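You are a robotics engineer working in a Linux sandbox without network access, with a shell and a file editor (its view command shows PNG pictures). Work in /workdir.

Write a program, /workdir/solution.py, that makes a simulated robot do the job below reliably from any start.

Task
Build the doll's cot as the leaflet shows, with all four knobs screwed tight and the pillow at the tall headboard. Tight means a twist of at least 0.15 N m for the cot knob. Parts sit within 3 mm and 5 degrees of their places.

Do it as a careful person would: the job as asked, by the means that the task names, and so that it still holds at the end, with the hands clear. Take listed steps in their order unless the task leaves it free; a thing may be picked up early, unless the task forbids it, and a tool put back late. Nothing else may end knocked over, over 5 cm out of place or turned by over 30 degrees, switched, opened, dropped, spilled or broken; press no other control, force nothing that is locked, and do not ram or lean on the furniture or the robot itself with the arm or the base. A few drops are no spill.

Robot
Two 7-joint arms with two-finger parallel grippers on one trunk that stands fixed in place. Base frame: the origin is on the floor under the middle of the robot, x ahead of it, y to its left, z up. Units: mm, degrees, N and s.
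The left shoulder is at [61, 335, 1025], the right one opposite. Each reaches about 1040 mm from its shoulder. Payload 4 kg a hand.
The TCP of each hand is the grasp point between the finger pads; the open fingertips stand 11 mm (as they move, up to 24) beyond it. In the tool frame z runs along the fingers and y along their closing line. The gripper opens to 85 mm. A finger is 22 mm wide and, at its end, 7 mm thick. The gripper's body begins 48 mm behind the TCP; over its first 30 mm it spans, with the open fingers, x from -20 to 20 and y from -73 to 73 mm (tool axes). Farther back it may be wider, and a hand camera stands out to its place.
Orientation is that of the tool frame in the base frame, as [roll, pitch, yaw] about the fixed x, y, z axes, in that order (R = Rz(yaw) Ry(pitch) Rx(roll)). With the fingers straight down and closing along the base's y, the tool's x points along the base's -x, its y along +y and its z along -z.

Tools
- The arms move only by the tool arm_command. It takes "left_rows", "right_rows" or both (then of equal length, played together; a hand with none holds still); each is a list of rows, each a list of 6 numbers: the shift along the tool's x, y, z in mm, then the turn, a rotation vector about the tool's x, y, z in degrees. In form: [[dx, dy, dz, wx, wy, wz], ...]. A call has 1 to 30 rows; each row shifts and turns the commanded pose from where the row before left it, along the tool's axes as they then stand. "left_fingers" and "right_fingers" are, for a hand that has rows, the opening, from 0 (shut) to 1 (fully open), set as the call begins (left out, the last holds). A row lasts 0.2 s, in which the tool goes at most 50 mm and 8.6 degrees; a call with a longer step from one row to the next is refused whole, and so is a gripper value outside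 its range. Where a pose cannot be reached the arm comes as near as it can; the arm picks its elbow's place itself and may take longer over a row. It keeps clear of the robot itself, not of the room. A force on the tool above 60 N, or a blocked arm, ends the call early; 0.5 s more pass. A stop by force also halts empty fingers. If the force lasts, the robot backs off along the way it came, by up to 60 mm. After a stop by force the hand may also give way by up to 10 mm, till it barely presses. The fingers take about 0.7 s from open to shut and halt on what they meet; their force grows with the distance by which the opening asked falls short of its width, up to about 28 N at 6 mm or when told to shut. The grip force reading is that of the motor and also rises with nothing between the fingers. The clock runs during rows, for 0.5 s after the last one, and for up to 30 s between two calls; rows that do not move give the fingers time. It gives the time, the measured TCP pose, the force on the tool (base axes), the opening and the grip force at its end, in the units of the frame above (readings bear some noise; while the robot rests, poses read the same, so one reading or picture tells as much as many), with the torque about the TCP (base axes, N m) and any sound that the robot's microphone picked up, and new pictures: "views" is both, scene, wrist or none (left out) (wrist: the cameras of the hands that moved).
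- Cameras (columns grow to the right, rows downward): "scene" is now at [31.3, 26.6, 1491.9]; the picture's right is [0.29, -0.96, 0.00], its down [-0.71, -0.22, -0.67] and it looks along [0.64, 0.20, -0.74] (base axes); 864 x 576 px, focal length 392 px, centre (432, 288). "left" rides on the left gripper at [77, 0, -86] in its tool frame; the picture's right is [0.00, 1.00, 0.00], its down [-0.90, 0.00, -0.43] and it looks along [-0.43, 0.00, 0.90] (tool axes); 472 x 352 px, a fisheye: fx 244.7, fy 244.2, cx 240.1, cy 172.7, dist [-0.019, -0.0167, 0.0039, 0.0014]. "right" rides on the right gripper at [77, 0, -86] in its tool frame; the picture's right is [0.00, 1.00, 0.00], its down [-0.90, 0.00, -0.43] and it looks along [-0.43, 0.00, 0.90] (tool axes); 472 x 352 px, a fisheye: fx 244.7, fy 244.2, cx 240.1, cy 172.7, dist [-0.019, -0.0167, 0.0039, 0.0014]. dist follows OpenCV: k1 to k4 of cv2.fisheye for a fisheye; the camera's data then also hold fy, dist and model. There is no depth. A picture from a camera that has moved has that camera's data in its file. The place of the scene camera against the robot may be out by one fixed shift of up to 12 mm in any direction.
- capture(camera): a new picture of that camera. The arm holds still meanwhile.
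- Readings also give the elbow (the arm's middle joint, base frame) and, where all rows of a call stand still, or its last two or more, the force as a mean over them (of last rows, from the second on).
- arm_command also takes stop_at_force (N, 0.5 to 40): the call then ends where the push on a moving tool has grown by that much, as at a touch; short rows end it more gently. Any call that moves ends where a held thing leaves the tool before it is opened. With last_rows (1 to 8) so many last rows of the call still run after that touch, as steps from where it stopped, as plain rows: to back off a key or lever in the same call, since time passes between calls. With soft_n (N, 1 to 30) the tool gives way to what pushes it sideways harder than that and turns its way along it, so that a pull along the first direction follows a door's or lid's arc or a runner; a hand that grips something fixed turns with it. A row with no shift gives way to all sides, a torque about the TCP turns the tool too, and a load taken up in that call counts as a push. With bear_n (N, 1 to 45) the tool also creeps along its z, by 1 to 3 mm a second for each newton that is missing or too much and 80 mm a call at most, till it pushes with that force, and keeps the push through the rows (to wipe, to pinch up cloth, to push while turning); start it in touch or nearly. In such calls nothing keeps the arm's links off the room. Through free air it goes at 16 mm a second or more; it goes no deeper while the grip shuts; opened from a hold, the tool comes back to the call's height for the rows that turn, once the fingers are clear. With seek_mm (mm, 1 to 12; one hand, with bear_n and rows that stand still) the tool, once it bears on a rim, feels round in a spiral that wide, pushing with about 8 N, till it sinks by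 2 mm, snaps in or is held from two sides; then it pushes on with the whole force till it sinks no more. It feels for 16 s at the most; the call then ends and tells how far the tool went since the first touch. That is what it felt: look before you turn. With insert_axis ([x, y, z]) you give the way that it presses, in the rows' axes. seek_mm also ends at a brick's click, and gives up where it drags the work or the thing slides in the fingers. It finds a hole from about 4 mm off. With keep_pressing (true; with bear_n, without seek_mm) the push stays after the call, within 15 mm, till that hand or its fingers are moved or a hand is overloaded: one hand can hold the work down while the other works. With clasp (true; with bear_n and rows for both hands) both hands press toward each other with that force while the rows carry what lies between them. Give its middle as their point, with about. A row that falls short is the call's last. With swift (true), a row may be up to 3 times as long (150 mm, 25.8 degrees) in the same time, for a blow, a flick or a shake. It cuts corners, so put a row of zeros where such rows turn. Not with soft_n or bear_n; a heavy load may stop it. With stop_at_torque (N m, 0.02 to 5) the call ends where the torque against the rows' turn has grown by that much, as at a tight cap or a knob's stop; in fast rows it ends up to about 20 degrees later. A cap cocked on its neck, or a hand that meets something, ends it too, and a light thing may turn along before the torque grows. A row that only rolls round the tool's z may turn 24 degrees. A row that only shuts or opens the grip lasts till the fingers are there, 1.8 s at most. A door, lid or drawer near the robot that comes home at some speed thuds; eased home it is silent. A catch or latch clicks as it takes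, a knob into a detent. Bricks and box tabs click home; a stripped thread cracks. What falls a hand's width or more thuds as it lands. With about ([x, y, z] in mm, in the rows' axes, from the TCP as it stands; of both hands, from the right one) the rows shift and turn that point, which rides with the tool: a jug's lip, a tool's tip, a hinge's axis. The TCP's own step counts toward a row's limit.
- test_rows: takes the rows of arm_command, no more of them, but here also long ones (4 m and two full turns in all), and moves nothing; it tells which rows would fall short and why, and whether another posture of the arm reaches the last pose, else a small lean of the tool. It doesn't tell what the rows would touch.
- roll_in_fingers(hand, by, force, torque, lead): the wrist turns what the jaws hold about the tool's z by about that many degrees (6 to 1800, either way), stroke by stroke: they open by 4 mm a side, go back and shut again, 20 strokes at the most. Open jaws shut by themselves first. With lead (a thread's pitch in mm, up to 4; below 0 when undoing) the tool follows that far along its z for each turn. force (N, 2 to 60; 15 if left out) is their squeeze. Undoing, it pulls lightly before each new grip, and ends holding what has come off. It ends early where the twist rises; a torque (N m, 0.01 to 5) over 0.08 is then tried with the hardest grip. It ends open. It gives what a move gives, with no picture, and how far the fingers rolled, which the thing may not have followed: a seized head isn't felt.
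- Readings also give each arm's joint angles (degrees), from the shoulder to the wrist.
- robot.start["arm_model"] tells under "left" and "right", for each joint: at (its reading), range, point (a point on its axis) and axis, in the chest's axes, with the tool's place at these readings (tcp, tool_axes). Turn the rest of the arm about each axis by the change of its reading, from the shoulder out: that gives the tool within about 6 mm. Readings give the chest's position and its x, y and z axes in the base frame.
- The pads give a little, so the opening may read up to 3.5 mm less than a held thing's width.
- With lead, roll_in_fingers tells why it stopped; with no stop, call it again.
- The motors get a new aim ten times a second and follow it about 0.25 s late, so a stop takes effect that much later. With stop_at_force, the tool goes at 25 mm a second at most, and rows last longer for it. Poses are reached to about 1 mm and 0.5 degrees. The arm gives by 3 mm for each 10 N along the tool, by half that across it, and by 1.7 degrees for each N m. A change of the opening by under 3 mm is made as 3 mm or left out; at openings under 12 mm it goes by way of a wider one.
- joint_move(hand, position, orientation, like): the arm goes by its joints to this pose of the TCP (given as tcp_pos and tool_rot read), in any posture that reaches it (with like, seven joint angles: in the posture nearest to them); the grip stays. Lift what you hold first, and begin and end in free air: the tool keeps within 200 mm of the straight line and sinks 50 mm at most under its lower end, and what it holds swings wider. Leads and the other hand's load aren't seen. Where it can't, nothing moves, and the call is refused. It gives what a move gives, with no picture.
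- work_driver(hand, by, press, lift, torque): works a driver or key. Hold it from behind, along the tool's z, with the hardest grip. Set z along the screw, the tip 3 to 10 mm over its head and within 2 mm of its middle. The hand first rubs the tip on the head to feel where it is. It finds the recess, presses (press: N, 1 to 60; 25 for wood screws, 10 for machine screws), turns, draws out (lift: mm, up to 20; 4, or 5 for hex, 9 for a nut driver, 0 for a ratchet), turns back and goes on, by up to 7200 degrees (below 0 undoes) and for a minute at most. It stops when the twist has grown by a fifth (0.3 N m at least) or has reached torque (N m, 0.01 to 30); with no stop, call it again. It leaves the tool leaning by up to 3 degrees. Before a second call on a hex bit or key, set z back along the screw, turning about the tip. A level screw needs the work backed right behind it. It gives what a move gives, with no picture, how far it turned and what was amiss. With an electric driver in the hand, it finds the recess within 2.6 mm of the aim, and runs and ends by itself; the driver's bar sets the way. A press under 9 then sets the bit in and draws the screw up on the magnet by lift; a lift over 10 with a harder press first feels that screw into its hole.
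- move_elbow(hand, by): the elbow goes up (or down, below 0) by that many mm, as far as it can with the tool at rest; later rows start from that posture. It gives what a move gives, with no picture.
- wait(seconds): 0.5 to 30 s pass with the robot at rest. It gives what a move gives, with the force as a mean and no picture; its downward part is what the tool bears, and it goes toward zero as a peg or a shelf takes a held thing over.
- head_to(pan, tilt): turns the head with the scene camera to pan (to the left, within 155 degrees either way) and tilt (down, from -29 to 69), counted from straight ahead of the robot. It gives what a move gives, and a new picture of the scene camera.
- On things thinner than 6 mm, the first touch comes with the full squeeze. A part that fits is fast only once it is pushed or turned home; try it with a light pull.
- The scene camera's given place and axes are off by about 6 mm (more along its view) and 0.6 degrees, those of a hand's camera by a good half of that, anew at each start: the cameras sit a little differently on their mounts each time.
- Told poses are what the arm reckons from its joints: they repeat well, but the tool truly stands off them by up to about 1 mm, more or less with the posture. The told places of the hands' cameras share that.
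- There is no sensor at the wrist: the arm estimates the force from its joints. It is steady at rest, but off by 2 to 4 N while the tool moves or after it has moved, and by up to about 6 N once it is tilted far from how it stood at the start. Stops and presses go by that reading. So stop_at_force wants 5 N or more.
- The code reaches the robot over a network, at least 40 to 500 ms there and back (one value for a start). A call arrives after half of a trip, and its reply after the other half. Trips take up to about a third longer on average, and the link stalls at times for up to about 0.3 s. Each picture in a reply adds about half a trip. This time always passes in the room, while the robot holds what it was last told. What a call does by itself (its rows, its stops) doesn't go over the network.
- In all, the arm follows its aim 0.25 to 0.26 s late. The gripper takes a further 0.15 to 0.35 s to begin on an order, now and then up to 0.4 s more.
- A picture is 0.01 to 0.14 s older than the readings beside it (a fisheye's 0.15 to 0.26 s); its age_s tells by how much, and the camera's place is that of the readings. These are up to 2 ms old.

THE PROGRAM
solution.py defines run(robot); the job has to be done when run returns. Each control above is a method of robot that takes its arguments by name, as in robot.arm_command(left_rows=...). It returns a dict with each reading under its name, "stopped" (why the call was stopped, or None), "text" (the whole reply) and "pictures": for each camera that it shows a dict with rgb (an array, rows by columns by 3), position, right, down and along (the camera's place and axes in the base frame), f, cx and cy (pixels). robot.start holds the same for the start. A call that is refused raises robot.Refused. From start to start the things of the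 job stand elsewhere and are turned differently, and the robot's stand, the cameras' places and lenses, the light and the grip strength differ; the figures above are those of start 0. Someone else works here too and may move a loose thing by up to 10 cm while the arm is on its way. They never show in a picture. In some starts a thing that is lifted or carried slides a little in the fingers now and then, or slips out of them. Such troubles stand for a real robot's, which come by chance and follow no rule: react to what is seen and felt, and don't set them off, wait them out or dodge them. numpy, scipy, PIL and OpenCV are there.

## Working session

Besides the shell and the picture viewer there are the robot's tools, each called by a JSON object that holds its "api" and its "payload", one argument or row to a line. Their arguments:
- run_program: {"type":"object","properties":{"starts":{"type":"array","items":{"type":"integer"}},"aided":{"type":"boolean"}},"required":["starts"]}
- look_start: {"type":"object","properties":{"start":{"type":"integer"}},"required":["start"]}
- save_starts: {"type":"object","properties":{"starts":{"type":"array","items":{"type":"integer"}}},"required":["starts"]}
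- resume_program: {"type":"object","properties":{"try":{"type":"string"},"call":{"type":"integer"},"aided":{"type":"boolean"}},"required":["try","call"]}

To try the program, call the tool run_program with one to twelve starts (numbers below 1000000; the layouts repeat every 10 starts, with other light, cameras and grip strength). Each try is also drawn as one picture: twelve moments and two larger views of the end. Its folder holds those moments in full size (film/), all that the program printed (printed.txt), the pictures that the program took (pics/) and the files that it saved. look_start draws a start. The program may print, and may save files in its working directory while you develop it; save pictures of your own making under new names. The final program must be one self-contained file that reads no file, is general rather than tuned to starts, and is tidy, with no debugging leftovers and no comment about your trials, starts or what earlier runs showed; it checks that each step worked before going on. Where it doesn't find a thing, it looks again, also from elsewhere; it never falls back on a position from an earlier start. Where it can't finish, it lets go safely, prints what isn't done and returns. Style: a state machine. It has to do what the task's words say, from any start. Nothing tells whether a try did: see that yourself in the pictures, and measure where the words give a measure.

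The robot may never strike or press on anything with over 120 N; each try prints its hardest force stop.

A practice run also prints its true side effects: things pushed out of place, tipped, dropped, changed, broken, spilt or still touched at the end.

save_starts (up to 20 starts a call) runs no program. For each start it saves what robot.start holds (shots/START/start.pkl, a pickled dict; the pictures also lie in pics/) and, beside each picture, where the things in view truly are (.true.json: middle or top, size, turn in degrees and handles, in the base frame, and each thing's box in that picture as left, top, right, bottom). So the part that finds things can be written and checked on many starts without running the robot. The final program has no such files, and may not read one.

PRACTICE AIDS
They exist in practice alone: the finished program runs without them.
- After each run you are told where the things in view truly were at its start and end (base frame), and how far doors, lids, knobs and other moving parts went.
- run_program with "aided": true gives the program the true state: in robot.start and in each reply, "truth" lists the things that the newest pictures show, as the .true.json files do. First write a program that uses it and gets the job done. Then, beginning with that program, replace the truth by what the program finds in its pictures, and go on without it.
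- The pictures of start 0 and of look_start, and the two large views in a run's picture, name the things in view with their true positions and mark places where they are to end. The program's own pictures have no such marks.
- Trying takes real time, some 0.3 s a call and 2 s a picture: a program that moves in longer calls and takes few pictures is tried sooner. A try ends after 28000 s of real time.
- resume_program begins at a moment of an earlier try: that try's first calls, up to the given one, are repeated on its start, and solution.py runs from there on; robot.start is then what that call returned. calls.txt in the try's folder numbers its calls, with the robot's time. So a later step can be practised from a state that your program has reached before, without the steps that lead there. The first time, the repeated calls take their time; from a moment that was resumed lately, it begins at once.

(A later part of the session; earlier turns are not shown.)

View /workdir/pics/m.png

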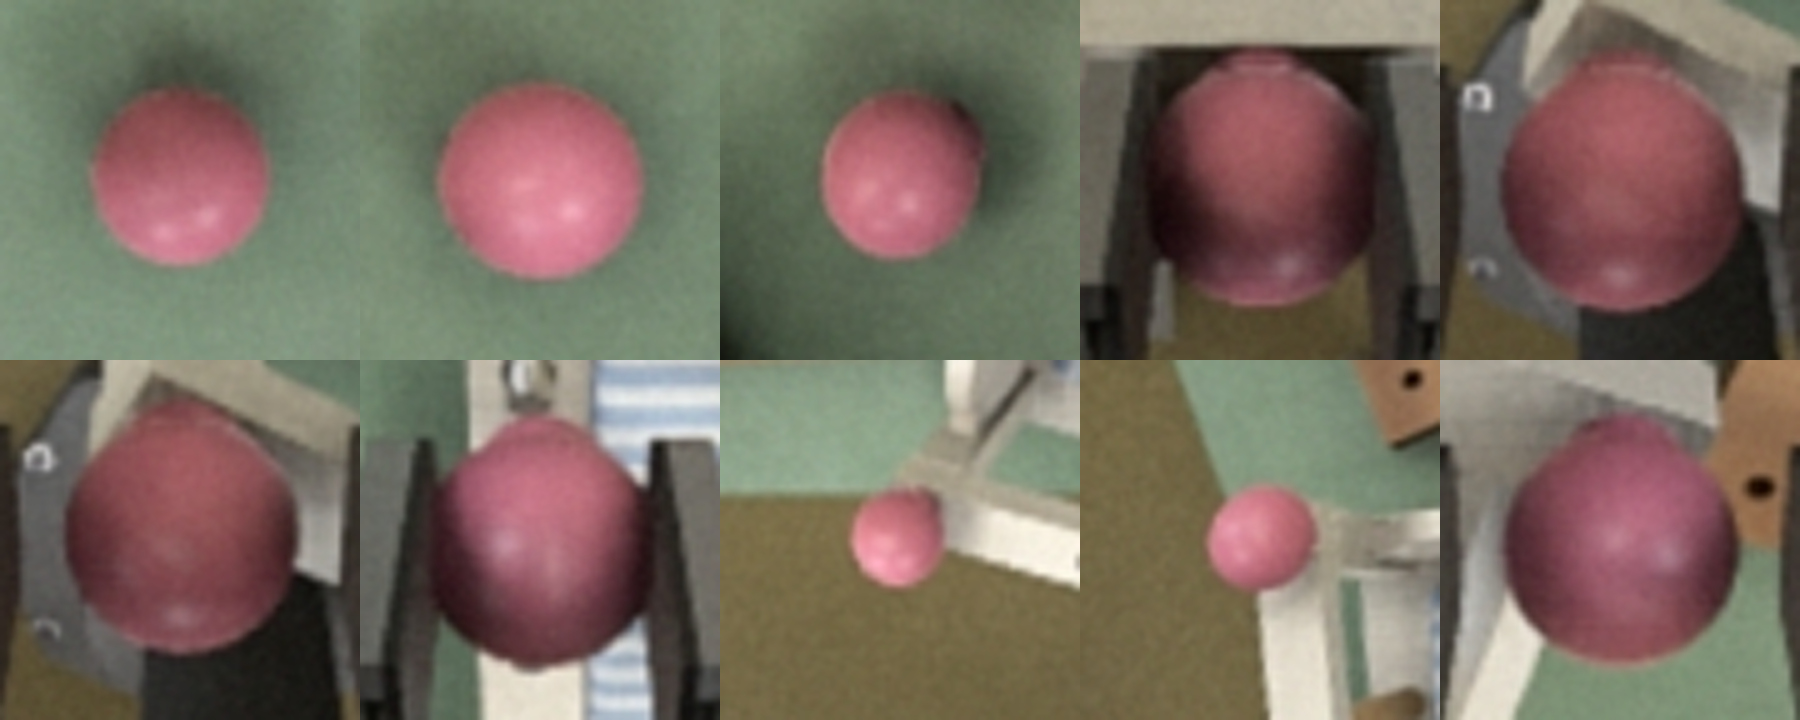

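```bash
cd /workdir && wc -l src/*.py dev/tail.py && cat src/00_geometry.py src/10_parts.py
```

```text
  113 src/00_geometry.py
  162 src/10_parts.py
  200 src/20_vision.py
  177 src/30_arm.py
  211 src/40_job.py
  429 src/50_states.py
   72 dev/tail.py
 1364 total
"""Builds the doll's spindle cot: boards, spindles, rails, knobs and pillow, in the leaflet's order.

Units are mm, degrees, N and N m. Poses are 4 x 4 matrices in the robot's base frame.
"""
from collections import Counter
from copy import copy
from functools import cached_property

import cv2
import numpy as np
from scipy.spatial.transform import Rotation


class Trouble(Exception):
    """A step has not worked; the state machine lets go, looks again and repeats it."""


# ---------------------------------------------------------------- poses

UP = np.array([0.0, 0.0, 1.0])


def norm(v):
    return np.linalg.norm(v, axis=-1)


def unit(v):
    v = np.asarray(v, float)
    return v / (norm(v)[..., None] + 1e-12)


def sin(a):
    return np.sin(np.radians(a))


def cos(a):
    return np.cos(np.radians(a))


def wrap(a, period=360.0):
    return (a + period / 2) % period - period / 2


def heading(v):
    return np.degrees(np.arctan2(v[1], v[0]))


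def angle(a, b):
    return np.degrees(np.arctan2(norm(np.cross(a, b)), np.dot(a, b)))


def frame(p=(0, 0, 0), R=np.eye(3)):
    T = np.eye(4)
    T[:3, :3], T[:3, 3] = R, p
    return T


def shift(x=0.0, y=0.0, z=0.0):
    return frame((x, y, z))


def turn(x=0.0, y=0.0, z=0.0):
    return frame(R=Rotation.from_rotvec([x, y, z], degrees=True).as_matrix())


def twist(v):
    return shift(*v[:3]) @ turn(*v[3:])


def untwist(T):
    return np.r_[T[:3, 3], Rotation.from_matrix(T[:3, :3]).as_rotvec(degrees=True)]


def inv(T):
    return frame(-T[:3, :3].T @ T[:3, 3], T[:3, :3].T)


def at(T):
    return T[:3, 3].copy()


def yaw_of(T):
    return heading(T[:3, 0])


def place(T, points):
    return np.asarray(points, float) @ T[:3, :3].T + T[:3, 3]


def flat(x, y, z, yaw=0.0):
    return shift(x, y, z) @ turn(z=yaw)


def down(p, yaw=0.0):
    """The tool upright at p, with its camera's side toward yaw."""
    return flat(*p, yaw) @ turn(x=180)


def aimed(p, z, x):
    z = unit(z)
    y = unit(np.cross(z, x))
    return frame(p, np.c_[np.cross(y, z), y, z])


def apart(A, B):
    """How far two poses or points lie apart, seen from above."""
    a, b = (at(T) if np.ndim(T) == 2 else np.asarray(T) for T in (A, B))
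    return norm(a[:2] - b[:2])


def like(T, other, period):
    """Of the poses that a symmetric part has at T, the one turned most like the other pose."""
    return T @ turn(z=period * round((yaw_of(other) - yaw_of(T)) / period))


# ---------------------------------------------------------------- the kit's parts

POST_X, ROW_Y = 122.0, 66.0            # the base's corner holes, from its middle
SPINDLE_X = (-72.0, -24.0, 24.0, 72.0)
ALONG_ROW = (-POST_X,) + SPINDLE_X + (POST_X,)
PLATE_TOP = 32.0                       # over the table
MATTRESS_TOP = 16.0                    # this and the next three: over the plate
POST_TOP = 85.0
STUD_TOP = 108.0
RAIL_TOP = 100.0
DOWEL, PIN = 12.0, 9.0                 # the pegs of a board and of a spindle
BALL, BALL_UP = 12.0, 16.0             # a knob's radius, and its middle over its foot
THREAD, PITCH = 5.7, 1.0               # how far a knob screws down, in all and with each turn
PILLOW_X = -82.0


def along(a, b, pitch):
    a, b = np.asarray(a, float), np.asarray(b, float)
    n = max(1, round(norm(b - a) / pitch))
    return a + (np.arange(n)[:, None] + 0.5) / n * (b - a)


def edge(a, b, face, other, pitch):
    """Rows of a point on the edge, its direction and the normals of the two faces that meet there."""
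    return [[*p, *unit(np.subtract(b, a)), *face, *other] for p in along(a, b, pitch)]


def oblong(x, y, cx=0.0, cy=0.0):
    return np.array([[-x, -y], [x, -y], [x, y], [-x, y]]) + [cx, cy]


def circle(radius, corners=8):
    a = np.arange(corners) * 360 / corners
    return radius * np.c_[cos(a), sin(a)]


class Solid:
    """A convex prism over a polygon that runs anticlockwise."""

    def __init__(self, colour, polygon, low, high, pitch=6.0):
        self.colour, self.polygon = colour, polygon
        ends = np.roll(polygon, -1, 0)
        outs = unit(np.cross(np.c_[ends - polygon, np.zeros(len(ends))], UP))
        self.normals = np.r_[outs, [UP, -UP]]
        self.limits = np.r_[(outs[:, :2] * polygon).sum(1), high, -low]
        rows = []
        for a, b, out, before in zip(polygon, ends, outs, np.roll(outs, 1, 0)):
            rows += edge([*a, low], [*b, low], out, -UP, pitch) + edge([*a, high], [*b, high], out, UP, pitch)
            rows += edge([*a, low], [*a, high], out, before, pitch)
        self.edges = np.reshape(rows, (-1, 4, 3))

    def moved(self, T):
        other = copy(self)
        other.normals, other.edges = self.normals @ T[:3, :3].T, self.edges @ T[:3, :3].T
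        other.limits = self.limits + other.normals @ at(T)
        other.edges[:, 0] += at(T)
        return other


def first_hit(solids, eye, points):
    """Where the ray from eye through each point first meets a solid: 1 is at the point, inf is nowhere."""
    first = np.full(len(points), np.inf)
    for solid in solids:
        slope = (points - eye) @ solid.normals.T + 1e-9
        t = (solid.limits - solid.normals @ eye) / slope
        enter, leave = np.where(slope < 0, t, -np.inf).max(1), np.where(slope > 0, t, np.inf).min(1)
        first = np.where((enter < leave) & (enter > 0), np.minimum(first, enter), first)
    return first


class Part:
    """A kind of part: its colour, solids and holes, and how high its frame lies when it lies on the table."""

    def __init__(self, name, colour, solids, height, holes=(), period=180):
        self.name, self.colour, self.solids, self.height, self.period = name, colour, solids, height, period
        self.holes = np.array(holes, float).reshape(-1, 3)
        self.plan = [solid.polygon for solid in solids if solid.colour == colour]

    def placed(self, T):
        return [solid.moved(T) for solid in self.solids]

    def outline(self, eye):
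        """Points of the outline as seen from eye, with its direction and its outward normal there."""
        p, way, face, other = np.vstack([s.edges for s in self.solids if s.colour == self.colour]).swapaxes(0, 1)
        sight = unit(eye - p)
        out = unit(np.cross(way, sight))
        out *= np.sign((out * (face + other)).sum(1))[:, None]
        rim = ((face * sight).sum(1) > 0) != ((other * sight).sum(1) > 0)
        p, way, out = p[rim], way[rim], out[rim]
        free = np.isinf(first_hit(self.solids, eye, p + 0.7 * out)) & np.isinf(first_hit(self.solids, eye, p + 3 * out))
        free &= first_hit([s for s in self.solids if s.colour != self.colour], eye, p - 2 * out) > 1
        return p[free], way[free], out[free]


class Ball(Part):
    def outline(self, eye):
        F = aimed((0, 0, 0), eye, (1, 0.3, 0.2))
        out = place(F, np.c_[circle(1, 24), np.zeros(24)])
        return out * BALL / np.sqrt(1 - (BALL / norm(eye)) ** 2), np.cross(F[:3, 2], out) / 2, out


class Cushion(Part):
    def outline(self, eye):
        p, way, out = super().outline(eye)
        straight = (np.abs(p[:, 0]) < 33) | (np.abs(p[:, 1]) < 12)
        return p[straight], way[straight], out[straight]


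class Board(Part):
    """Its frame: x across, y up the posts from their feet, z out of the face that is to look inward."""

    def __init__(self, name, end, shoulder, spring, top):
        a = np.arange(0, 181, 12.0)
        crown = np.r_[[[50, shoulder - 1]], np.c_[50 * cos(a), spring + (top - spring) * sin(a)], [[-50, shoulder - 1]]]
        solids = [Solid("white", crown, -4, 4), Solid("white", oblong(58, shoulder / 2 - 6, 0, shoulder / 2 + 6), -4, 4)]
        for x in (-ROW_Y, ROW_Y):
            solids += [Solid("white", oblong(8, POST_TOP / 2, x, POST_TOP / 2), -8, 8, 4.0),
                       Solid("wood", oblong(4, DOWEL / 2, x, -DOWEL / 2), -4, 4),
                       Solid("steel", oblong(2.5, 12, x, STUD_TOP - 12), -2.5, 2.5)]
        super().__init__(name, "white", solids, 8.0, period=360)
        self.end, self.top = end, top
        self.seat = aimed((end * POST_X, 0, 0), (-end, 0, 0), (0, -end, 0))


class Spindle(Part):
    """Its frame lies in the under side of the lower collar, whose near rim is what is seen of it in the hand."""

    def outline(self, eye):
        a = heading(eye) + np.arange(-75, 76, 12.5)
        radial, way = np.c_[cos(a), sin(a), 0 * a], np.c_[-sin(a), cos(a), 0 * a]
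        p = 5.8 * radial + 0.3 * UP
        out = unit(np.cross(way, eye - p))
        return p, way / 4, out * np.sign((out * radial).sum(1))[:, None]


class Pads(Part):
    """The two edges of each wide open pad that stand out darkest, in the tool's frame."""

    def outline(self, eye):
        rows = []
        for y in (-42.55, 42.55):
            rows += edge([-10.6, y, -14], [-10.6, y, 8], [-1, 0, 0], [0, 0, 0], 2.0)
            rows += edge([-8, y, 10.6], [7, y, 10.6], [0, 0, 1], [0, 0, 0], 2.0)
        p, way, face, _ = np.split(np.array(rows), 4, axis=1)
        out = unit(np.cross(way, eye - p))
        return p, way / 2, out * np.sign((out * face).sum(1))[:, None]


# The base's frame lies on its plate, with x toward the footboard.
BASE = Part("base", "white", [Solid("white", oblong(134, 78), -14, 0), Solid("blue", oblong(107, 53), 0, MATTRESS_TOP - 1)],
            PLATE_TOP, [(x, y, 0) for y in (-ROW_Y, ROW_Y) for x in ALONG_ROW])
RAIL = Part("rail", "white", [Solid("white", oblong(131, 8), -7.5, 7.5)], 7.5, [(x, 0, 7.5) for x in ALONG_ROW])
FOOTBOARD = Board("footboard", 1, 63.0, 63.0, 85.0)
HEADBOARD = Board("headboard", -1, 80.0, 103.0, 125.0)
SPINDLE = Spindle("spindle", "wood", [Solid("wood", circle(6.2), 0, POST_TOP, 12.0), Solid("wood", circle(3, 4), -PIN, POST_TOP + PIN, 12.0)], 6.0)
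RACK = Part("rack", "brown", [Solid("brown", oblong(78, 36), -16, 0)], 16.0)
RACK_HOLES = [(x, y, 0) for x in (-60, -20, 20, 60) for y in (-20, 20)]
PILLOW = Cushion("pillow", "yellow", [Solid("yellow", oblong(42, 21), -6, 6, 4.0)], 11.0)
KNOB = Ball("knob", "pink", [Solid("pink", circle(BALL, 12), -BALL, BALL)], BALL_UP, period=1)
PADS = Pads("pads", "black", [], 0.0)
```

```bash
cd /workdir && cat src/20_vision.py
```

```text
# ---------------------------------------------------------------- seeing

# For each colour: weights on red, green and blue (each over the table's) and the least step in hue that is an edge.
TINTS = {"white": ((0.55, -1, 0.45), 0.06), "pink": ((1, -1, 0), 0.2), "yellow": ((1, 0, -1), 0.15),
         "brown": ((1, -1, 0), 0.15), "wood": ((1, 0, -1), 0.15), "black": ((0, -1, 0), 0.2)}
CELL = 2.0


class View:
    """One picture and the pose of the camera that took it."""

    def __init__(self, picture, pose):
        self.rgb, self.pose = np.asarray(picture["rgb"]), pose
        self.focal = np.array([picture["f"], picture["fy"]], float)
        self.centre = np.array([picture["cx"], picture["cy"]], float)
        self.dist = picture["dist"]

    @property
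    def eye(self):
        return at(self.pose)

    def within(self, T):
        """The same picture, with the camera's pose given in the frame T."""
        other = copy(self)
        other.pose = inv(T) @ self.pose
        return other

    def bulge(self, t):
        return 1 + sum(k * t ** (2 * i + 2) for i, k in enumerate(self.dist))

    def project(self, points):
        q = (np.asarray(points, float) - self.eye) @ self.pose[:3, :3]
        r = norm(q[..., :2]) + 1e-9
        t = np.minimum(np.arctan2(r, q[..., 2]), 1.5)
        return q[..., :2] * (t * self.bulge(t) / r)[..., None] * self.focal + self.centre

    def ray(self, pixels):
        m = (np.asarray(pixels, float) - self.centre) / self.focal
        t = r = norm(m)[..., None] + 1e-9
        for _ in range(8):
            t = r / self.bulge(t)
        return np.concatenate([m * np.sin(t) / r, np.cos(t)], -1) @ self.pose[:3, :3].T

    def hit(self, pixels, z):
        ray = self.ray(pixels)
        return self.eye + ray * (z - self.eye[2]) / ray[..., 2:]

    def sample(self, image, points):
        uv = self.project(points).astype(np.float32)
        grid = uv.reshape(-1, uv.shape[-2], 2)
        return cv2.remap(image.astype(np.float32), grid, None, cv2.INTER_LINEAR).reshape(uv.shape[:-1] + image.shape[2:])

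    @cached_property
    def levels(self):
        """Each channel over that of the green table, which takes out the light and the colour cast."""
        soft = cv2.blur(self.rgb.astype(np.float32), (5, 5))
        red, green, blue = np.moveaxis(soft, 2, 0)
        table = (green > 1.02 * red) & (green > 1.1 * blue) & (green > 70) & (green < 250)
        if table.sum() < 300:
            raise Trouble("the table is not in view")
        return (self.rgb + np.float32(1)) / np.median(soft[table], axis=0)

    @cached_property
    def masks(self):
        red, green, blue = np.moveaxis(np.log(cv2.GaussianBlur(self.levels, (0, 0), 0.8)), 2, 0)
        a, b = red - green, blue - green
        dark = (np.maximum(red, green) < -0.8).astype(np.uint8)
        dark = cv2.morphologyEx(dark, cv2.MORPH_OPEN, np.ones((7, 7), np.uint8))
        return {"clear": cv2.dilate(dark, np.ones((7, 7), np.uint8)) == 0,
                "table": np.hypot(a, b) < 0.09,
                "white": (a + b > 0.15) & (b > 0) & (a < 0.33) & (green > -0.25),
                "blue": (b - a > 0.12) & (b > 0.15) & (green > -0.1),
                "pink": (a > 0.36) & (b > 0.08),
                "yellow": (a - b > 0.22) & (a < 0.32) & (green > -0.05),
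                "brown": (a > 0.2) & (a - b > 0.3) & (green < 0.05)}

    @cached_property
    def spots(self):
        """The middles of small dark holes in bright faces."""
        grey = self.levels.mean(2)
        face = cv2.morphologyEx(grey, cv2.MORPH_CLOSE, cv2.getStructuringElement(cv2.MORPH_ELLIPSE, (21, 21)))
        depth = 1 - grey / face
        count, labels, boxes, _ = cv2.connectedComponentsWithStats(((depth > 0.33) & (face > 0.85)).astype(np.uint8))
        found = [(-99.0, -99.0)]
        for i in range(1, count):
            x, y, w, h, area = boxes[i]
            if area < 4 or max(w, h) > 19 or area < 0.5 * w * h or min(x, y) < 1:
                continue
            box = np.s_[y - 1:y + h + 1, x - 1:x + w + 1]
            weight = cv2.dilate((labels[box] == i).astype(np.uint8), np.ones((3, 3), np.uint8))
            m = cv2.moments(weight * np.clip(depth[box] - 0.1, 0, 0.35))
            found.append((x - 1 + m["m10"] / m["m00"], y - 1 + m["m01"] / m["m00"]))
        return np.array(found)

    def holes(self, points, reach):
        """For holes expected at these points: which are seen within reach, and at what pixels."""
        gaps = norm(self.project(points)[:, None] - self.spots)
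        return gaps.min(1) < reach * self.focal[0] / norm(points - self.eye), self.spots[gaps.argmin(1)]

    def steps(self, colour, points, ways, outs, reach):
        """How far along outs the colour ends (NaN where it does not), and which points can be seen at all.

        The step in hue, which shading leaves alone, picks the edge; the step in tint places it exactly.
        """
        weights, least = TINTS[colour]
        pixel = np.median(norm(points - self.eye)) / self.focal[0]
        s = np.arange(-np.ceil(2 * reach / pixel) - 5, np.ceil(2 * reach / pixel) + 6) * pixel / 2
        lines = points[:, None] + outs[:, None] * s[:, None]
        clear = self.sample(self.masks["clear"] | (colour == "black"), lines)[:, 4:-4] > 0.99
        levels = np.mean([self.sample(self.levels, lines + k * ways[:, None]) for k in (-1.5, 0, 1.5)], axis=0)
        tint = levels @ weights
        hue = tint if colour == "black" else tint / np.maximum(levels.mean(2), 0.3)
        total = np.cumsum(np.pad([hue, tint], ((0, 0), (0, 0), (1, 0))), axis=2)
        hue, tint = ((total[..., 4:-5] - total[..., :-9]) - (total[..., 9:] - total[..., 5:-4])) / 4
        s, rows = s[4:-4], np.arange(len(points))
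        rough = (hue * clear * (1 - 0.4 * (s / s[-1]) ** 2)).argmax(1)
        best = np.where(np.abs(np.arange(len(s)) - rough[:, None]) < 3, tint, -9)[:, 1:-1].argmax(1) + 1
        before, peak, after = (tint[rows, best + k] for k in (-1, 0, 1))
        bend = np.minimum(before - 2 * peak + after, -1e-6)
        offset = s[best] + np.clip((before - after) / (2 * bend), -1, 1) * pixel / 2
        return np.where((hue[rows, rough] > least) & clear[rows, best], offset, np.nan), clear[:, len(s) // 2]

    def plan(self, image, low, high, z):
        """The image as seen from straight above, on the level z: rows run along x, columns along y."""
        x, y = np.meshgrid(np.arange(low[0], high[0], CELL), np.arange(low[1], high[1], CELL), indexing="ij")
        return self.sample(image, np.stack([x, y, 0 * x + z], -1))

    def search(self, part, low, high, z, count=1):
        """The best matches of the part's plan with its middle between low and high, as (score, pose)."""
        half = int(max(norm(p).max() for p in part.plan) / CELL) + 8
        low, high = np.subtract(low, half * CELL), np.add(high, (half + 1) * CELL)
        plan = self.plan(np.where(self.masks[part.colour], 1.0, -1.0) * self.masks["clear"], low, high, z)
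        yaws = np.arange(0, part.period, 3.0 if part is RAIL else 6.0)
        scores = []
        for yaw in yaws:
            inside = drawn(part, yaw, half)
            gap = cv2.distanceTransform(1 - inside, cv2.DIST_L2, 3) * CELL
            ring = (gap > 5) & (gap < 13)
            scores.append(cv2.matchTemplate(plan, np.float32(inside / inside.sum() - ring / ring.sum()) / 2, cv2.TM_CCORR))
        best, which = np.max(scores, axis=0), np.argmax(scores, axis=0)
        found = []
        for _ in range(count):
            i, j = np.unravel_index(best.argmax(), best.shape)
            yaw = yaws[which[i, j]]
            found.append((best[i, j], flat(*(low + CELL * (np.array([i, j]) + half)), z, yaw)))
            taken = cv2.dilate(drawn(part, yaw, half), np.ones((7, 7), np.uint8))
            wide = np.pad(best, half)
            wide[i:i + 2 * half + 1, j:j + 2 * half + 1][taken > 0] = -1
            best = wide[half:-half, half:-half]
        return found


def drawn(part, yaw, half):
    image = np.zeros((2 * half + 1, 2 * half + 1), np.uint8)
    for polygon in part.plan:
        cells = polygon @ turn(z=yaw)[:2, :2].T / CELL + half
        cv2.fillPoly(image, [np.int32(cells[:, ::-1] * 16)], 1, shift=4)
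    return image


def fit(views, part, pose, free=(0, 1, 5), around=(), reaches=(8, 5, 3, 2, 2)):
    """Moves the pose, along the free ones of its own six ways, till the part's outline and holes meet the pictures.

    around are other solids, which may hide it. Gives the pose and the share of the outline in view that lies on an edge.
    """
    free, support = list(free), 0.0
    alike = [solid for solid in around if solid.colour in (part.colour, "blue" if part.colour == "white" else None)]
    for reach in reaches:
        rows, visible = [np.zeros((0, 8))], 0
        for view in views:
            R, eye = pose[:3, :3], place(inv(pose), view.eye)
            p, way, out = part.outline(eye)
            shown = np.isinf(first_hit(alike, view.eye, place(pose, p + 3 * out)))
            for side in (-2, 2):
                shown &= first_hit(around, view.eye, place(pose, p + side * out)) > 0.98
            if shown.any():
                p, way, out = p[shown], way[shown], out[shown]
                gap, clear = view.steps(part.colour, place(pose, p), way @ R.T, out @ R.T, reach)
                visible += clear.sum()
                rows.append(np.c_[p, out, gap, 0.3 + 0.4 * norm(p - eye) / view.focal[0]][~np.isnan(gap)])
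            if len(part.holes):
                seen, spots = view.holes(place(pose, part.holes), reach)
                for hole, ray in zip(part.holes[seen], view.ray(spots[seen]) @ R):
                    rows.append([[*hole, *a, a @ (eye - hole), 0.25] for a in aimed(hole, ray, (1, 0.3, 0.2))[:3, :2].T])
                    visible += 2
        rows = np.vstack(rows)
        if len(rows) < 8:
            return pose, 0.0
        p, out, gap, noise = rows[:, :3], rows[:, 3:6], rows[:, 6], rows[:, 7]
        A = np.c_[out, np.radians(np.cross(p, out))][:, free]
        step = np.zeros(6)
        for spread in (reach, reach / 2, 1, 1):
            miss = (gap - A @ step[free]) / noise
            weight = 1 / noise ** 2 / (1 + (miss / max(spread, 1)) ** 2)
            step[free] = np.linalg.solve(A.T * weight @ A + 0.01 * np.eye(len(free)), A.T * weight @ gap)
        pose = pose @ twist(step)
        support = (np.abs(gap - A @ step[free]) < 0.5 + 2 * noise).sum() / max(visible, 12)
    return pose, support
```

```bash
cd /workdir && cat src/30_arm.py src/40_job.py
```

```text
# ---------------------------------------------------------------- moving

STILL = [[0.0] * 6]
MOUNT = aimed((77, 0, -86), (-0.43, 0, 0.9028), (0, 1, 0))   # the hand's camera, in the tool's frame
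SIGHT = np.array([-sin(10), 0.0, cos(10)])   # the middle of what the fingers leave free of its picture
TIP = 23.5                              # shut fingertips, beyond the TCP
UPPER_ARM, FOREARM, HAND = 420.8, 314.4, 309.3
MIRROR = np.diag([1.0, -1.0, 1.0, 1.0])


class Link:
    """The robot, with its newest readings."""

    def __init__(self, robot):
        self.robot, self.readings = robot, robot.start

    def call(self, name, **arguments):
        try:
            reply = getattr(self.robot, name)(**arguments)
        except self.robot.Refused as why:
            raise Trouble(f"{name} was refused: {why}")
        if "t" in reply:
            self.readings = reply
        return reply


class Arm:
    def __init__(self, link, side):
        self.link, self.side = link, side
        self.sign = 1 if side == "left" else -1
        self.shoulder = np.array([60.0, 330.0 * self.sign, 1025.0])
        self.mount = MOUNT
        self.load = self.held = None   # the part in the fingers, and its pose in the tool's frame

    def read(self, name):
        return self.link.readings[f"{self.side}_{name}"]

    @property
    def pose(self):
        return frame(self.read("tcp_pos"), Rotation.from_euler("xyz", self.read("tool_rot"), degrees=True).as_matrix())

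    @property
    def opening(self):
        return self.read("opening")

    def stretch(self, T):
        return norm(place(T, [0, 0, -HAND]) - self.shoulder)

    def joints(self, T):
        """The joint angles for this pose with the elbow up."""
        wrist = place(T, [0, 0, -HAND]) - self.shoulder
        if self.sign < 0:
            T, wrist = MIRROR @ T @ MIRROR, wrist * [1, -1, 1]
        way, span = unit(wrist), np.clip(norm(wrist), 240, 734)
        near = (UPPER_ARM ** 2 - FOREARM ** 2 + span ** 2) / (2 * span)
        upper = way * near + unit(UP - way * way[2]) * np.sqrt(UPPER_ARM ** 2 - near ** 2)
        fore = unit(way * span - upper)
        hinge, bend = unit(np.cross(UP, way)), np.cross(fore, T[:3, 2])
        return [-heading(way), angle(UP, upper), 0.0, angle(upper, fore),
                heading([bend @ hinge, bend @ np.cross(fore, hinge)]), angle(fore, T[:3, 2]),
                heading([-bend @ T[:3, 1], -bend @ T[:3, 0]])]

    def reaches(self, T, span=695):
        joints = self.joints(T)
        return self.stretch(T) < span and 12 < joints[5] < 108 and abs(joints[6]) < 165

    def rows(self, rows, fingers=None, **options):
        """Plays the rows; gives why they were stopped, if they were."""
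        if fingers is not None:
            options[f"{self.side}_fingers"] = float(np.clip(fingers / 85, 0, 1))
        for i in range(0, len(rows), 30):
            options[f"{self.side}_rows"] = np.array(rows[i:i + 30], float).tolist()
            stopped = self.link.call("arm_command", **options)["stopped"]
            if stopped:
                return stopped

    def path(self, A, B, step=48.0):
        """Rows along the straight line from A to B; the hand rolls the way that its last joint allows."""
        swing = unit(np.cross(A[:3, 2], B[:3, 2])) * angle(A[:3, 2], B[:3, 2])
        roll = untwist(inv(turn(*swing) @ A) @ B)[5]

        def poses(n):
            return [frame(at(A) + k * (at(B) - at(A)), (turn(*swing * k) @ A @ turn(z=roll * k))[:3, :3])
                    for k in np.linspace(0, 1, n + 1)]

        if abs(roll) > 30:
            last = np.unwrap([self.read("joint angles")[6]] + [self.joints(T)[6] for T in poses(12)], period=360)[-1]
            if abs(last) > 185:
                roll -= 360 * np.sign(last) * self.sign
        line = poses(int(max(norm(at(B) - at(A)) / step, np.hypot(norm(swing), roll) / 8.4)) + 1)
        return [untwist(inv(a) @ b) for a, b in zip(line, line[1:])]

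    def move(self, *poses, fingers=None, step=48.0, rest=0):
        """Through free air, by way of these poses."""
        rows, last = [], self.pose
        for T in poses:
            rows += self.path(last, T, step) + STILL
            last = T
        stopped = self.rows(rows[:-1] + STILL * rest, fingers)
        if stopped:
            raise Trouble(f"the {self.side} hand was stopped: {stopped}")
        if norm(at(self.pose) - at(last)) > 20:
            raise Trouble(f"the {self.side} hand did not get there")

    def settle(self, T, within=0.4):
        """Comes to T as exactly as the joints' friction lets it."""
        for _ in range(5):
            miss = untwist(inv(self.pose) @ T)
            if norm(miss[:3]) < within and norm(miss[3:]) < 0.7 * within:
                break
            self.move(T if norm(miss[:3]) > 2 else self.pose @ twist(0.65 * miss), rest=1)

    def slide(self, way, step=48.0, **options):
        """Shifts the commanded pose by way, given in the base frame."""
        n = int(norm(np.asarray(way, float)) / step) + 1
        return self.rows([np.r_[np.asarray(way) @ self.pose[:3, :3] / n, 0, 0, 0]] * n, **options)

    def feel(self, way, force=8, step=4.0):
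        """Goes that way till it touches; tells whether it did."""
        goal = at(self.pose) + way
        if self.slide(way, step, stop_at_force=force):
            return True
        short = (goal - at(self.pose)) @ unit(way)
        if short > 2.5:
            self.slide(-short * unit(way))
        return short > 2.5

    def roll(self, by, push=0.0, step=20.0):
        n = int(np.ceil(abs(by) / step))
        stopped = self.rows([[0, 0, push / n, 0, 0, by / n]] * n)
        if stopped:
            raise Trouble(f"the {self.side} hand was stopped: {stopped}")

    def grip(self, width):
        self.rows(STILL, width)

    def let_go(self, width):
        self.load = self.held = None
        self.grip(width)

    def carried(self):
        return self.load.placed(self.pose @ self.held) if self.load else []

    def holds(self, width, slack=2.5):
        return abs(self.opening - width) < slack and self.read("grasp_force") > 10

    def swing(self, T):
        """By the joints to T, with the elbow up again."""
        self.link.call("joint_move", hand=self.side, position=at(T).tolist(), like=[float(j) for j in self.joints(T)],
                       orientation=Rotation.from_matrix(T[:3, :3]).as_euler("xyz", degrees=True).tolist())

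    def viewpoint(self, target, distance, yaw=0.0, least=0):
        """The most upright pose in reach from which the camera sees the target from that distance."""
        out = unit((np.asarray(target, float) - self.shoulder) * [1, 1, 0])
        for lean in range(least, 65, 5):
            T = aimed((0, 0, 0), out * sin(lean) - UP * cos(lean), (cos(yaw), sin(yaw), 0))
            T[:3, 3] = target - place(T, at(MOUNT) + distance * SIGHT)
            if self.stretch(T) < 680:
                break
        return T

    def view(self):
        reply = self.link.call("arm_command", views="wrist", **{f"{self.side}_rows": STILL})
        return View(reply["pictures"][self.side], self.pose @ self.mount)


def room(T, opening, points):
    """How far the hand at T stays from these points."""
    tip = TIP - 13 * (opening / 85) ** 2.5
    boxes = np.array([[-11, 11, opening / 2 + 11, tip - 38, tip], [-20, 20, opening / 2 + 30, tip - 55, tip - 30],
                      [-20, 20, 73, -90, tip - 55], [-45, 45, 45, -300, -78], [0, 110, 50, -140, -65]])
    x, y, z = place(inv(T), points).T[:, :, None]
    outside = [np.maximum(boxes[:, 0] - x, x - boxes[:, 1]), np.abs(y) - boxes[:, 2],
               np.maximum(boxes[:, 3] - z, z - boxes[:, 4])]
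    return norm(np.maximum(np.stack(outside, -1), 0)).min(initial=99.0)


# ---------------------------------------------------------------- finding and handling things

BENCH_LOW, BENCH_HIGH = (490, -230), (940, 680)   # where the kit is looked for
WIDTHS = {"rail": 16.0, "knob": 24.0, "pillow": 44.0}


class Bench:
    """The two arms and what is known of the things on the table."""

    def __init__(self, robot):
        self.link = Link(robot)
        self.left, self.right = Arm(self.link, "left"), Arm(self.link, "right")
        self.table = 740.0
        self.loose = {RAIL: [], KNOB: [], PILLOW: [], FOOTBOARD: [], HEADBOARD: []}
        self.rack = self.cot = None
        self.racked = list(RACK_HOLES)
        self.boards, self.spindles, self.rails, self.knobs = [], [], [], []

    def other(self, arm):
        return self.right if arm is self.left else self.left

    def level(self, part):
        return self.table + part.height

    # ------------------------------------------------------------ getting about

    def home(self, arm):
        T = down((440, 470 if arm is self.left else -330, 1080))
        if norm(at(arm.pose) - at(T)) > 10:
            if arm.pose[2, 3] < self.table + 240:
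                arm.move(shift(z=self.table + 250 - arm.pose[2, 3]) @ arm.pose)
            arm.swing(T)

    def travel(self, arm, T, hang=0.0, fingers=None):
        """To T, over the top of all that stands on the table; hang is how far a load reaches below the fingers."""
        def raised(P):
            return shift(z=max(0.0, self.table + 195 + hang - P[2, 3])) @ P

        here = arm.pose
        if apart(here, T) < 12 and norm(untwist(inv(here) @ T)[3:]) < 10:
            arm.move(T, fingers=fingers)
        elif fingers is None or abs(fingers - arm.opening) < 3:
            arm.move(raised(here), raised(T), T)
        else:
            arm.move(raised(here))
            arm.move(raised(T), T, fingers=fingers)

    def built(self):
        """The cot as far as it is built."""
        solids, taken = list(BASE.solids), list(self.spindles)
        for board in self.boards:
            solids += board.placed(board.seat)
            taken += [(board.end * POST_X, y) for y in (-ROW_Y, ROW_Y)]
        for x, y in self.spindles:
            solids += SPINDLE.placed(shift(x, y))
        for y in self.rails:
            solids += RAIL.placed(shift(0, y, RAIL_TOP - RAIL.height))
        for x, y in self.knobs:
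            solids += KNOB.placed(shift(x, y, RAIL_TOP + BALL_UP))
        cot = Part("cot", "white", solids, PLATE_TOP, [hole for hole in BASE.holes if tuple(hole[:2]) not in taken])
        cot.plan = BASE.plan
        return cot

    def scene(self, but=None):
        """The solids of all that is known to be on the table, but for the thing at that pose."""
        things = [(part, T) for part, poses in self.loose.items() for T in poses]
        if self.rack is not None:
            things += [(RACK, self.rack)] + [(SPINDLE, self.rack @ shift(*hole)) for hole in self.racked]
        if self.cot is not None:
            things.append((self.built(), self.cot))
        return [solid for part, T in things if T is not but for solid in part.placed(T)]

    # ------------------------------------------------------------ looking

    def spot(self, views, part, low=BENCH_LOW, high=BENCH_HIGH, count=1):
        """Up to count poses of this kind of part, the surest first."""
        found = []
        for view in views:
            for score, T in view.search(part, low, high, self.level(part), count + 1):
                if score > 0.45:
                    T, support = fit([view], part, T)
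                    if support > 0.45:
                        found.append((score * min(support, 1), T))
        poses = []
        for _, T in sorted(found, key=lambda f: -f[0]):
            if all(np.abs(place(inv(P), at(T))[:2] / np.abs(part.plan[0]).max(0)).max() > 1.4 for P in poses):
                poses.append(T)
        return poses[:count]

    def look(self, arm, target, distance, yaw=0.0, lean=0, fingers=None):
        self.travel(arm, arm.viewpoint(np.r_[target[:2], self.table], distance, yaw, lean), fingers=fingers)
        return arm.view()

    def find(self, arm, part, near, count=1):
        """Looks for the part round where it was last seen, from one side after another."""
        for yaw, reach in ((0, 130), (-70, 130), (70, 200), (0, 350)):
            view = self.look(arm, at(near), 280 + reach, yaw)
            found = self.spot([view], part, at(near)[:2] - reach, at(near)[:2] + reach, count)
            if found:
                return like(min(found, key=lambda T: apart(T, near)), near, part.period)
        raise Trouble(f"the {part.name} is not found")

    def find_cot(self, arm):
        cot, around = self.built(), self.scene(but=self.cot) + arm.carried()
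        for yaw in (0, -70, 70):
            view = self.look(arm, at(self.cot), 420, yaw)
            rough = view.search(BASE, at(self.cot)[:2] - 140, at(self.cot)[:2] + 140, self.level(BASE))[0][1]
            guesses = [self.cot] + [like(rough, self.cot, 180) @ shift(x) for x in range(-36, 37, 12)]
            T, support = max((fit([view], cot, T, around=around) for T in guesses), key=lambda f: f[1])
            if support > 0.7:
                self.cot = T
                return
        raise Trouble("the cot is not found")

    def check_cot(self, arm, view):
        """Measures the cot anew; tells whether it still stood where it was thought to."""
        T, support = fit([view], self.built(), self.cot, around=self.scene(but=self.cot) + arm.carried())
        if support < 0.6 or apart(T, self.cot) > 9:
            self.find_cot(arm)
            return False
        moved, self.cot = untwist(inv(self.cot) @ T), T
        return norm(moved[:2]) < 4 and abs(moved[5]) < 1.5

    def hover(self, arm, goal, hang=0.0, fingers=None):
        """Brings the hand to a pose given in the cot's frame, and measures the cot from there."""
        for _ in range(4):
            self.travel(arm, self.cot @ goal, hang, fingers)
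            view = arm.view()
            if self.check_cot(arm, view):
                return view
        raise Trouble("the cot does not stay where it was seen")

    def in_hand(self, arm, view, free, **options):
        """Measures anew how the load sits in the hand; tells whether it was seen."""
        pose, support = fit([view], arm.load, arm.pose @ arm.held, free, self.scene(), **options)
        self.note(arm.load.name, 'in hand', untwist(inv(arm.pose @ arm.held) @ pose), round(support, 2))
        if support > 0.4:
            arm.held = inv(arm.pose) @ pose
        return support > 0.4

    def free_spot(self, view, part, wish, margin):
        """The pose nearest to wish where the part would lie on bare table, with that margin round it."""
        half = int((norm(part.plan[0]).max() + margin) / CELL) + 2
        need = cv2.distanceTransform(1 - drawn(part, yaw_of(wish), half), cv2.DIST_L2, 3) * CELL <= margin
        low = at(wish)[:2] - 150 - half * CELL
        bare = view.plan(view.masks["table"] & view.masks["clear"], low, at(wish)[:2] + 150 + half * CELL, self.table)
        cells = np.argwhere(cv2.matchTemplate(1 - bare, np.float32(need), cv2.TM_CCORR) < 4)
        spots = low + CELL * (cells + half)
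        for x, y in spots[np.argsort(norm(spots - at(wish)[:2]))][::5]:
            if self.left.stretch(down((x, y, self.table + 150))) < 690:
                return flat(x, y, self.level(part), yaw_of(wish))
        raise Trouble(f"there is no free place for the {part.name}")

    # ------------------------------------------------------------ taking and putting down

    def best_grasp(self, arm, pose, grasps, opening):
        """Of (cost, tool pose in the part's frame), the one in reach that suits best and has room."""
        points, best = np.vstack([solid.edges[:, 0] for solid in self.scene(but=pose)]), None
        points = points[norm(points - at(pose)) < 250]
        for cost, G in grasps:
            T = pose @ G
            if arm.reaches(T, 705) and arm.reaches(T @ shift(z=-60), 715):
                gap = min(room(T @ shift(z=-back), opening, points) for back in (0, 30))
                cost += 6 * max(0, 12 - gap) + 0.3 * max(0, arm.stretch(T) - 670) + abs(arm.joints(T)[6]) / 30
                if best is None or cost < best[0]:
                    best = cost, G

    def take(self, arm, part, index, grasps, opening, width):
        """Takes a loose part off the table, after a last look from close by."""
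        poses = self.loose[part]
        self.home(self.other(arm))
        for _ in range(4):
            G = self.best_grasp(arm, poses[index], grasps, opening)
            if G is None:
                raise Trouble(f"the {part.name} is out of the {arm.side} hand's reach")
            self.travel(arm, poses[index] @ G @ shift(z=-55), fingers=opening)
            T, support = fit([arm.view()], part, poses[index], around=self.scene(but=poses[index]))
            if support < 0.55 or apart(T, poses[index]) > 9:
                poses[index] = self.find(arm, part, poses[index])
                continue
            poses[index] = T
            break
        else:
            raise Trouble(f"the {part.name} does not stay where it was seen")
        goal = T @ G
        arm.move(goal @ shift(z=-28))
        arm.settle(goal @ shift(z=-28), 0.6)
        if arm.feel(at(goal) - at(arm.pose), 9) and norm(at(goal) - at(arm.pose)) > 2.5:
            arm.move(goal @ shift(z=-55))
            raise Trouble(f"the fingers met something over the {part.name}")
        arm.settle(goal, 0.7)
        arm.grip(0)
        if not arm.holds(width, 3 + width / 10):
            arm.grip(opening)
            arm.move(goal @ shift(z=-55))
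            raise Trouble(f"the {part.name} is not between the fingers")
        poses.pop(index)
        arm.load, arm.held = part, inv(arm.pose) @ T
        arm.held[1, 3] = inv(G)[1, 3]
        arm.move(shift(z=30) @ arm.pose, step=20)

    def put_down(self, arm, pose):
        part, goal = arm.load, pose @ inv(arm.held)
        self.travel(arm, shift(z=12) @ goal, hang=10)
        arm.feel(at(goal) - at(arm.pose) - 0.5 * UP, 7, 2.0)
        arm.let_go(arm.opening + 16)
        arm.move(goal @ shift(z=-50))
        self.loose[part].append(pose)
```

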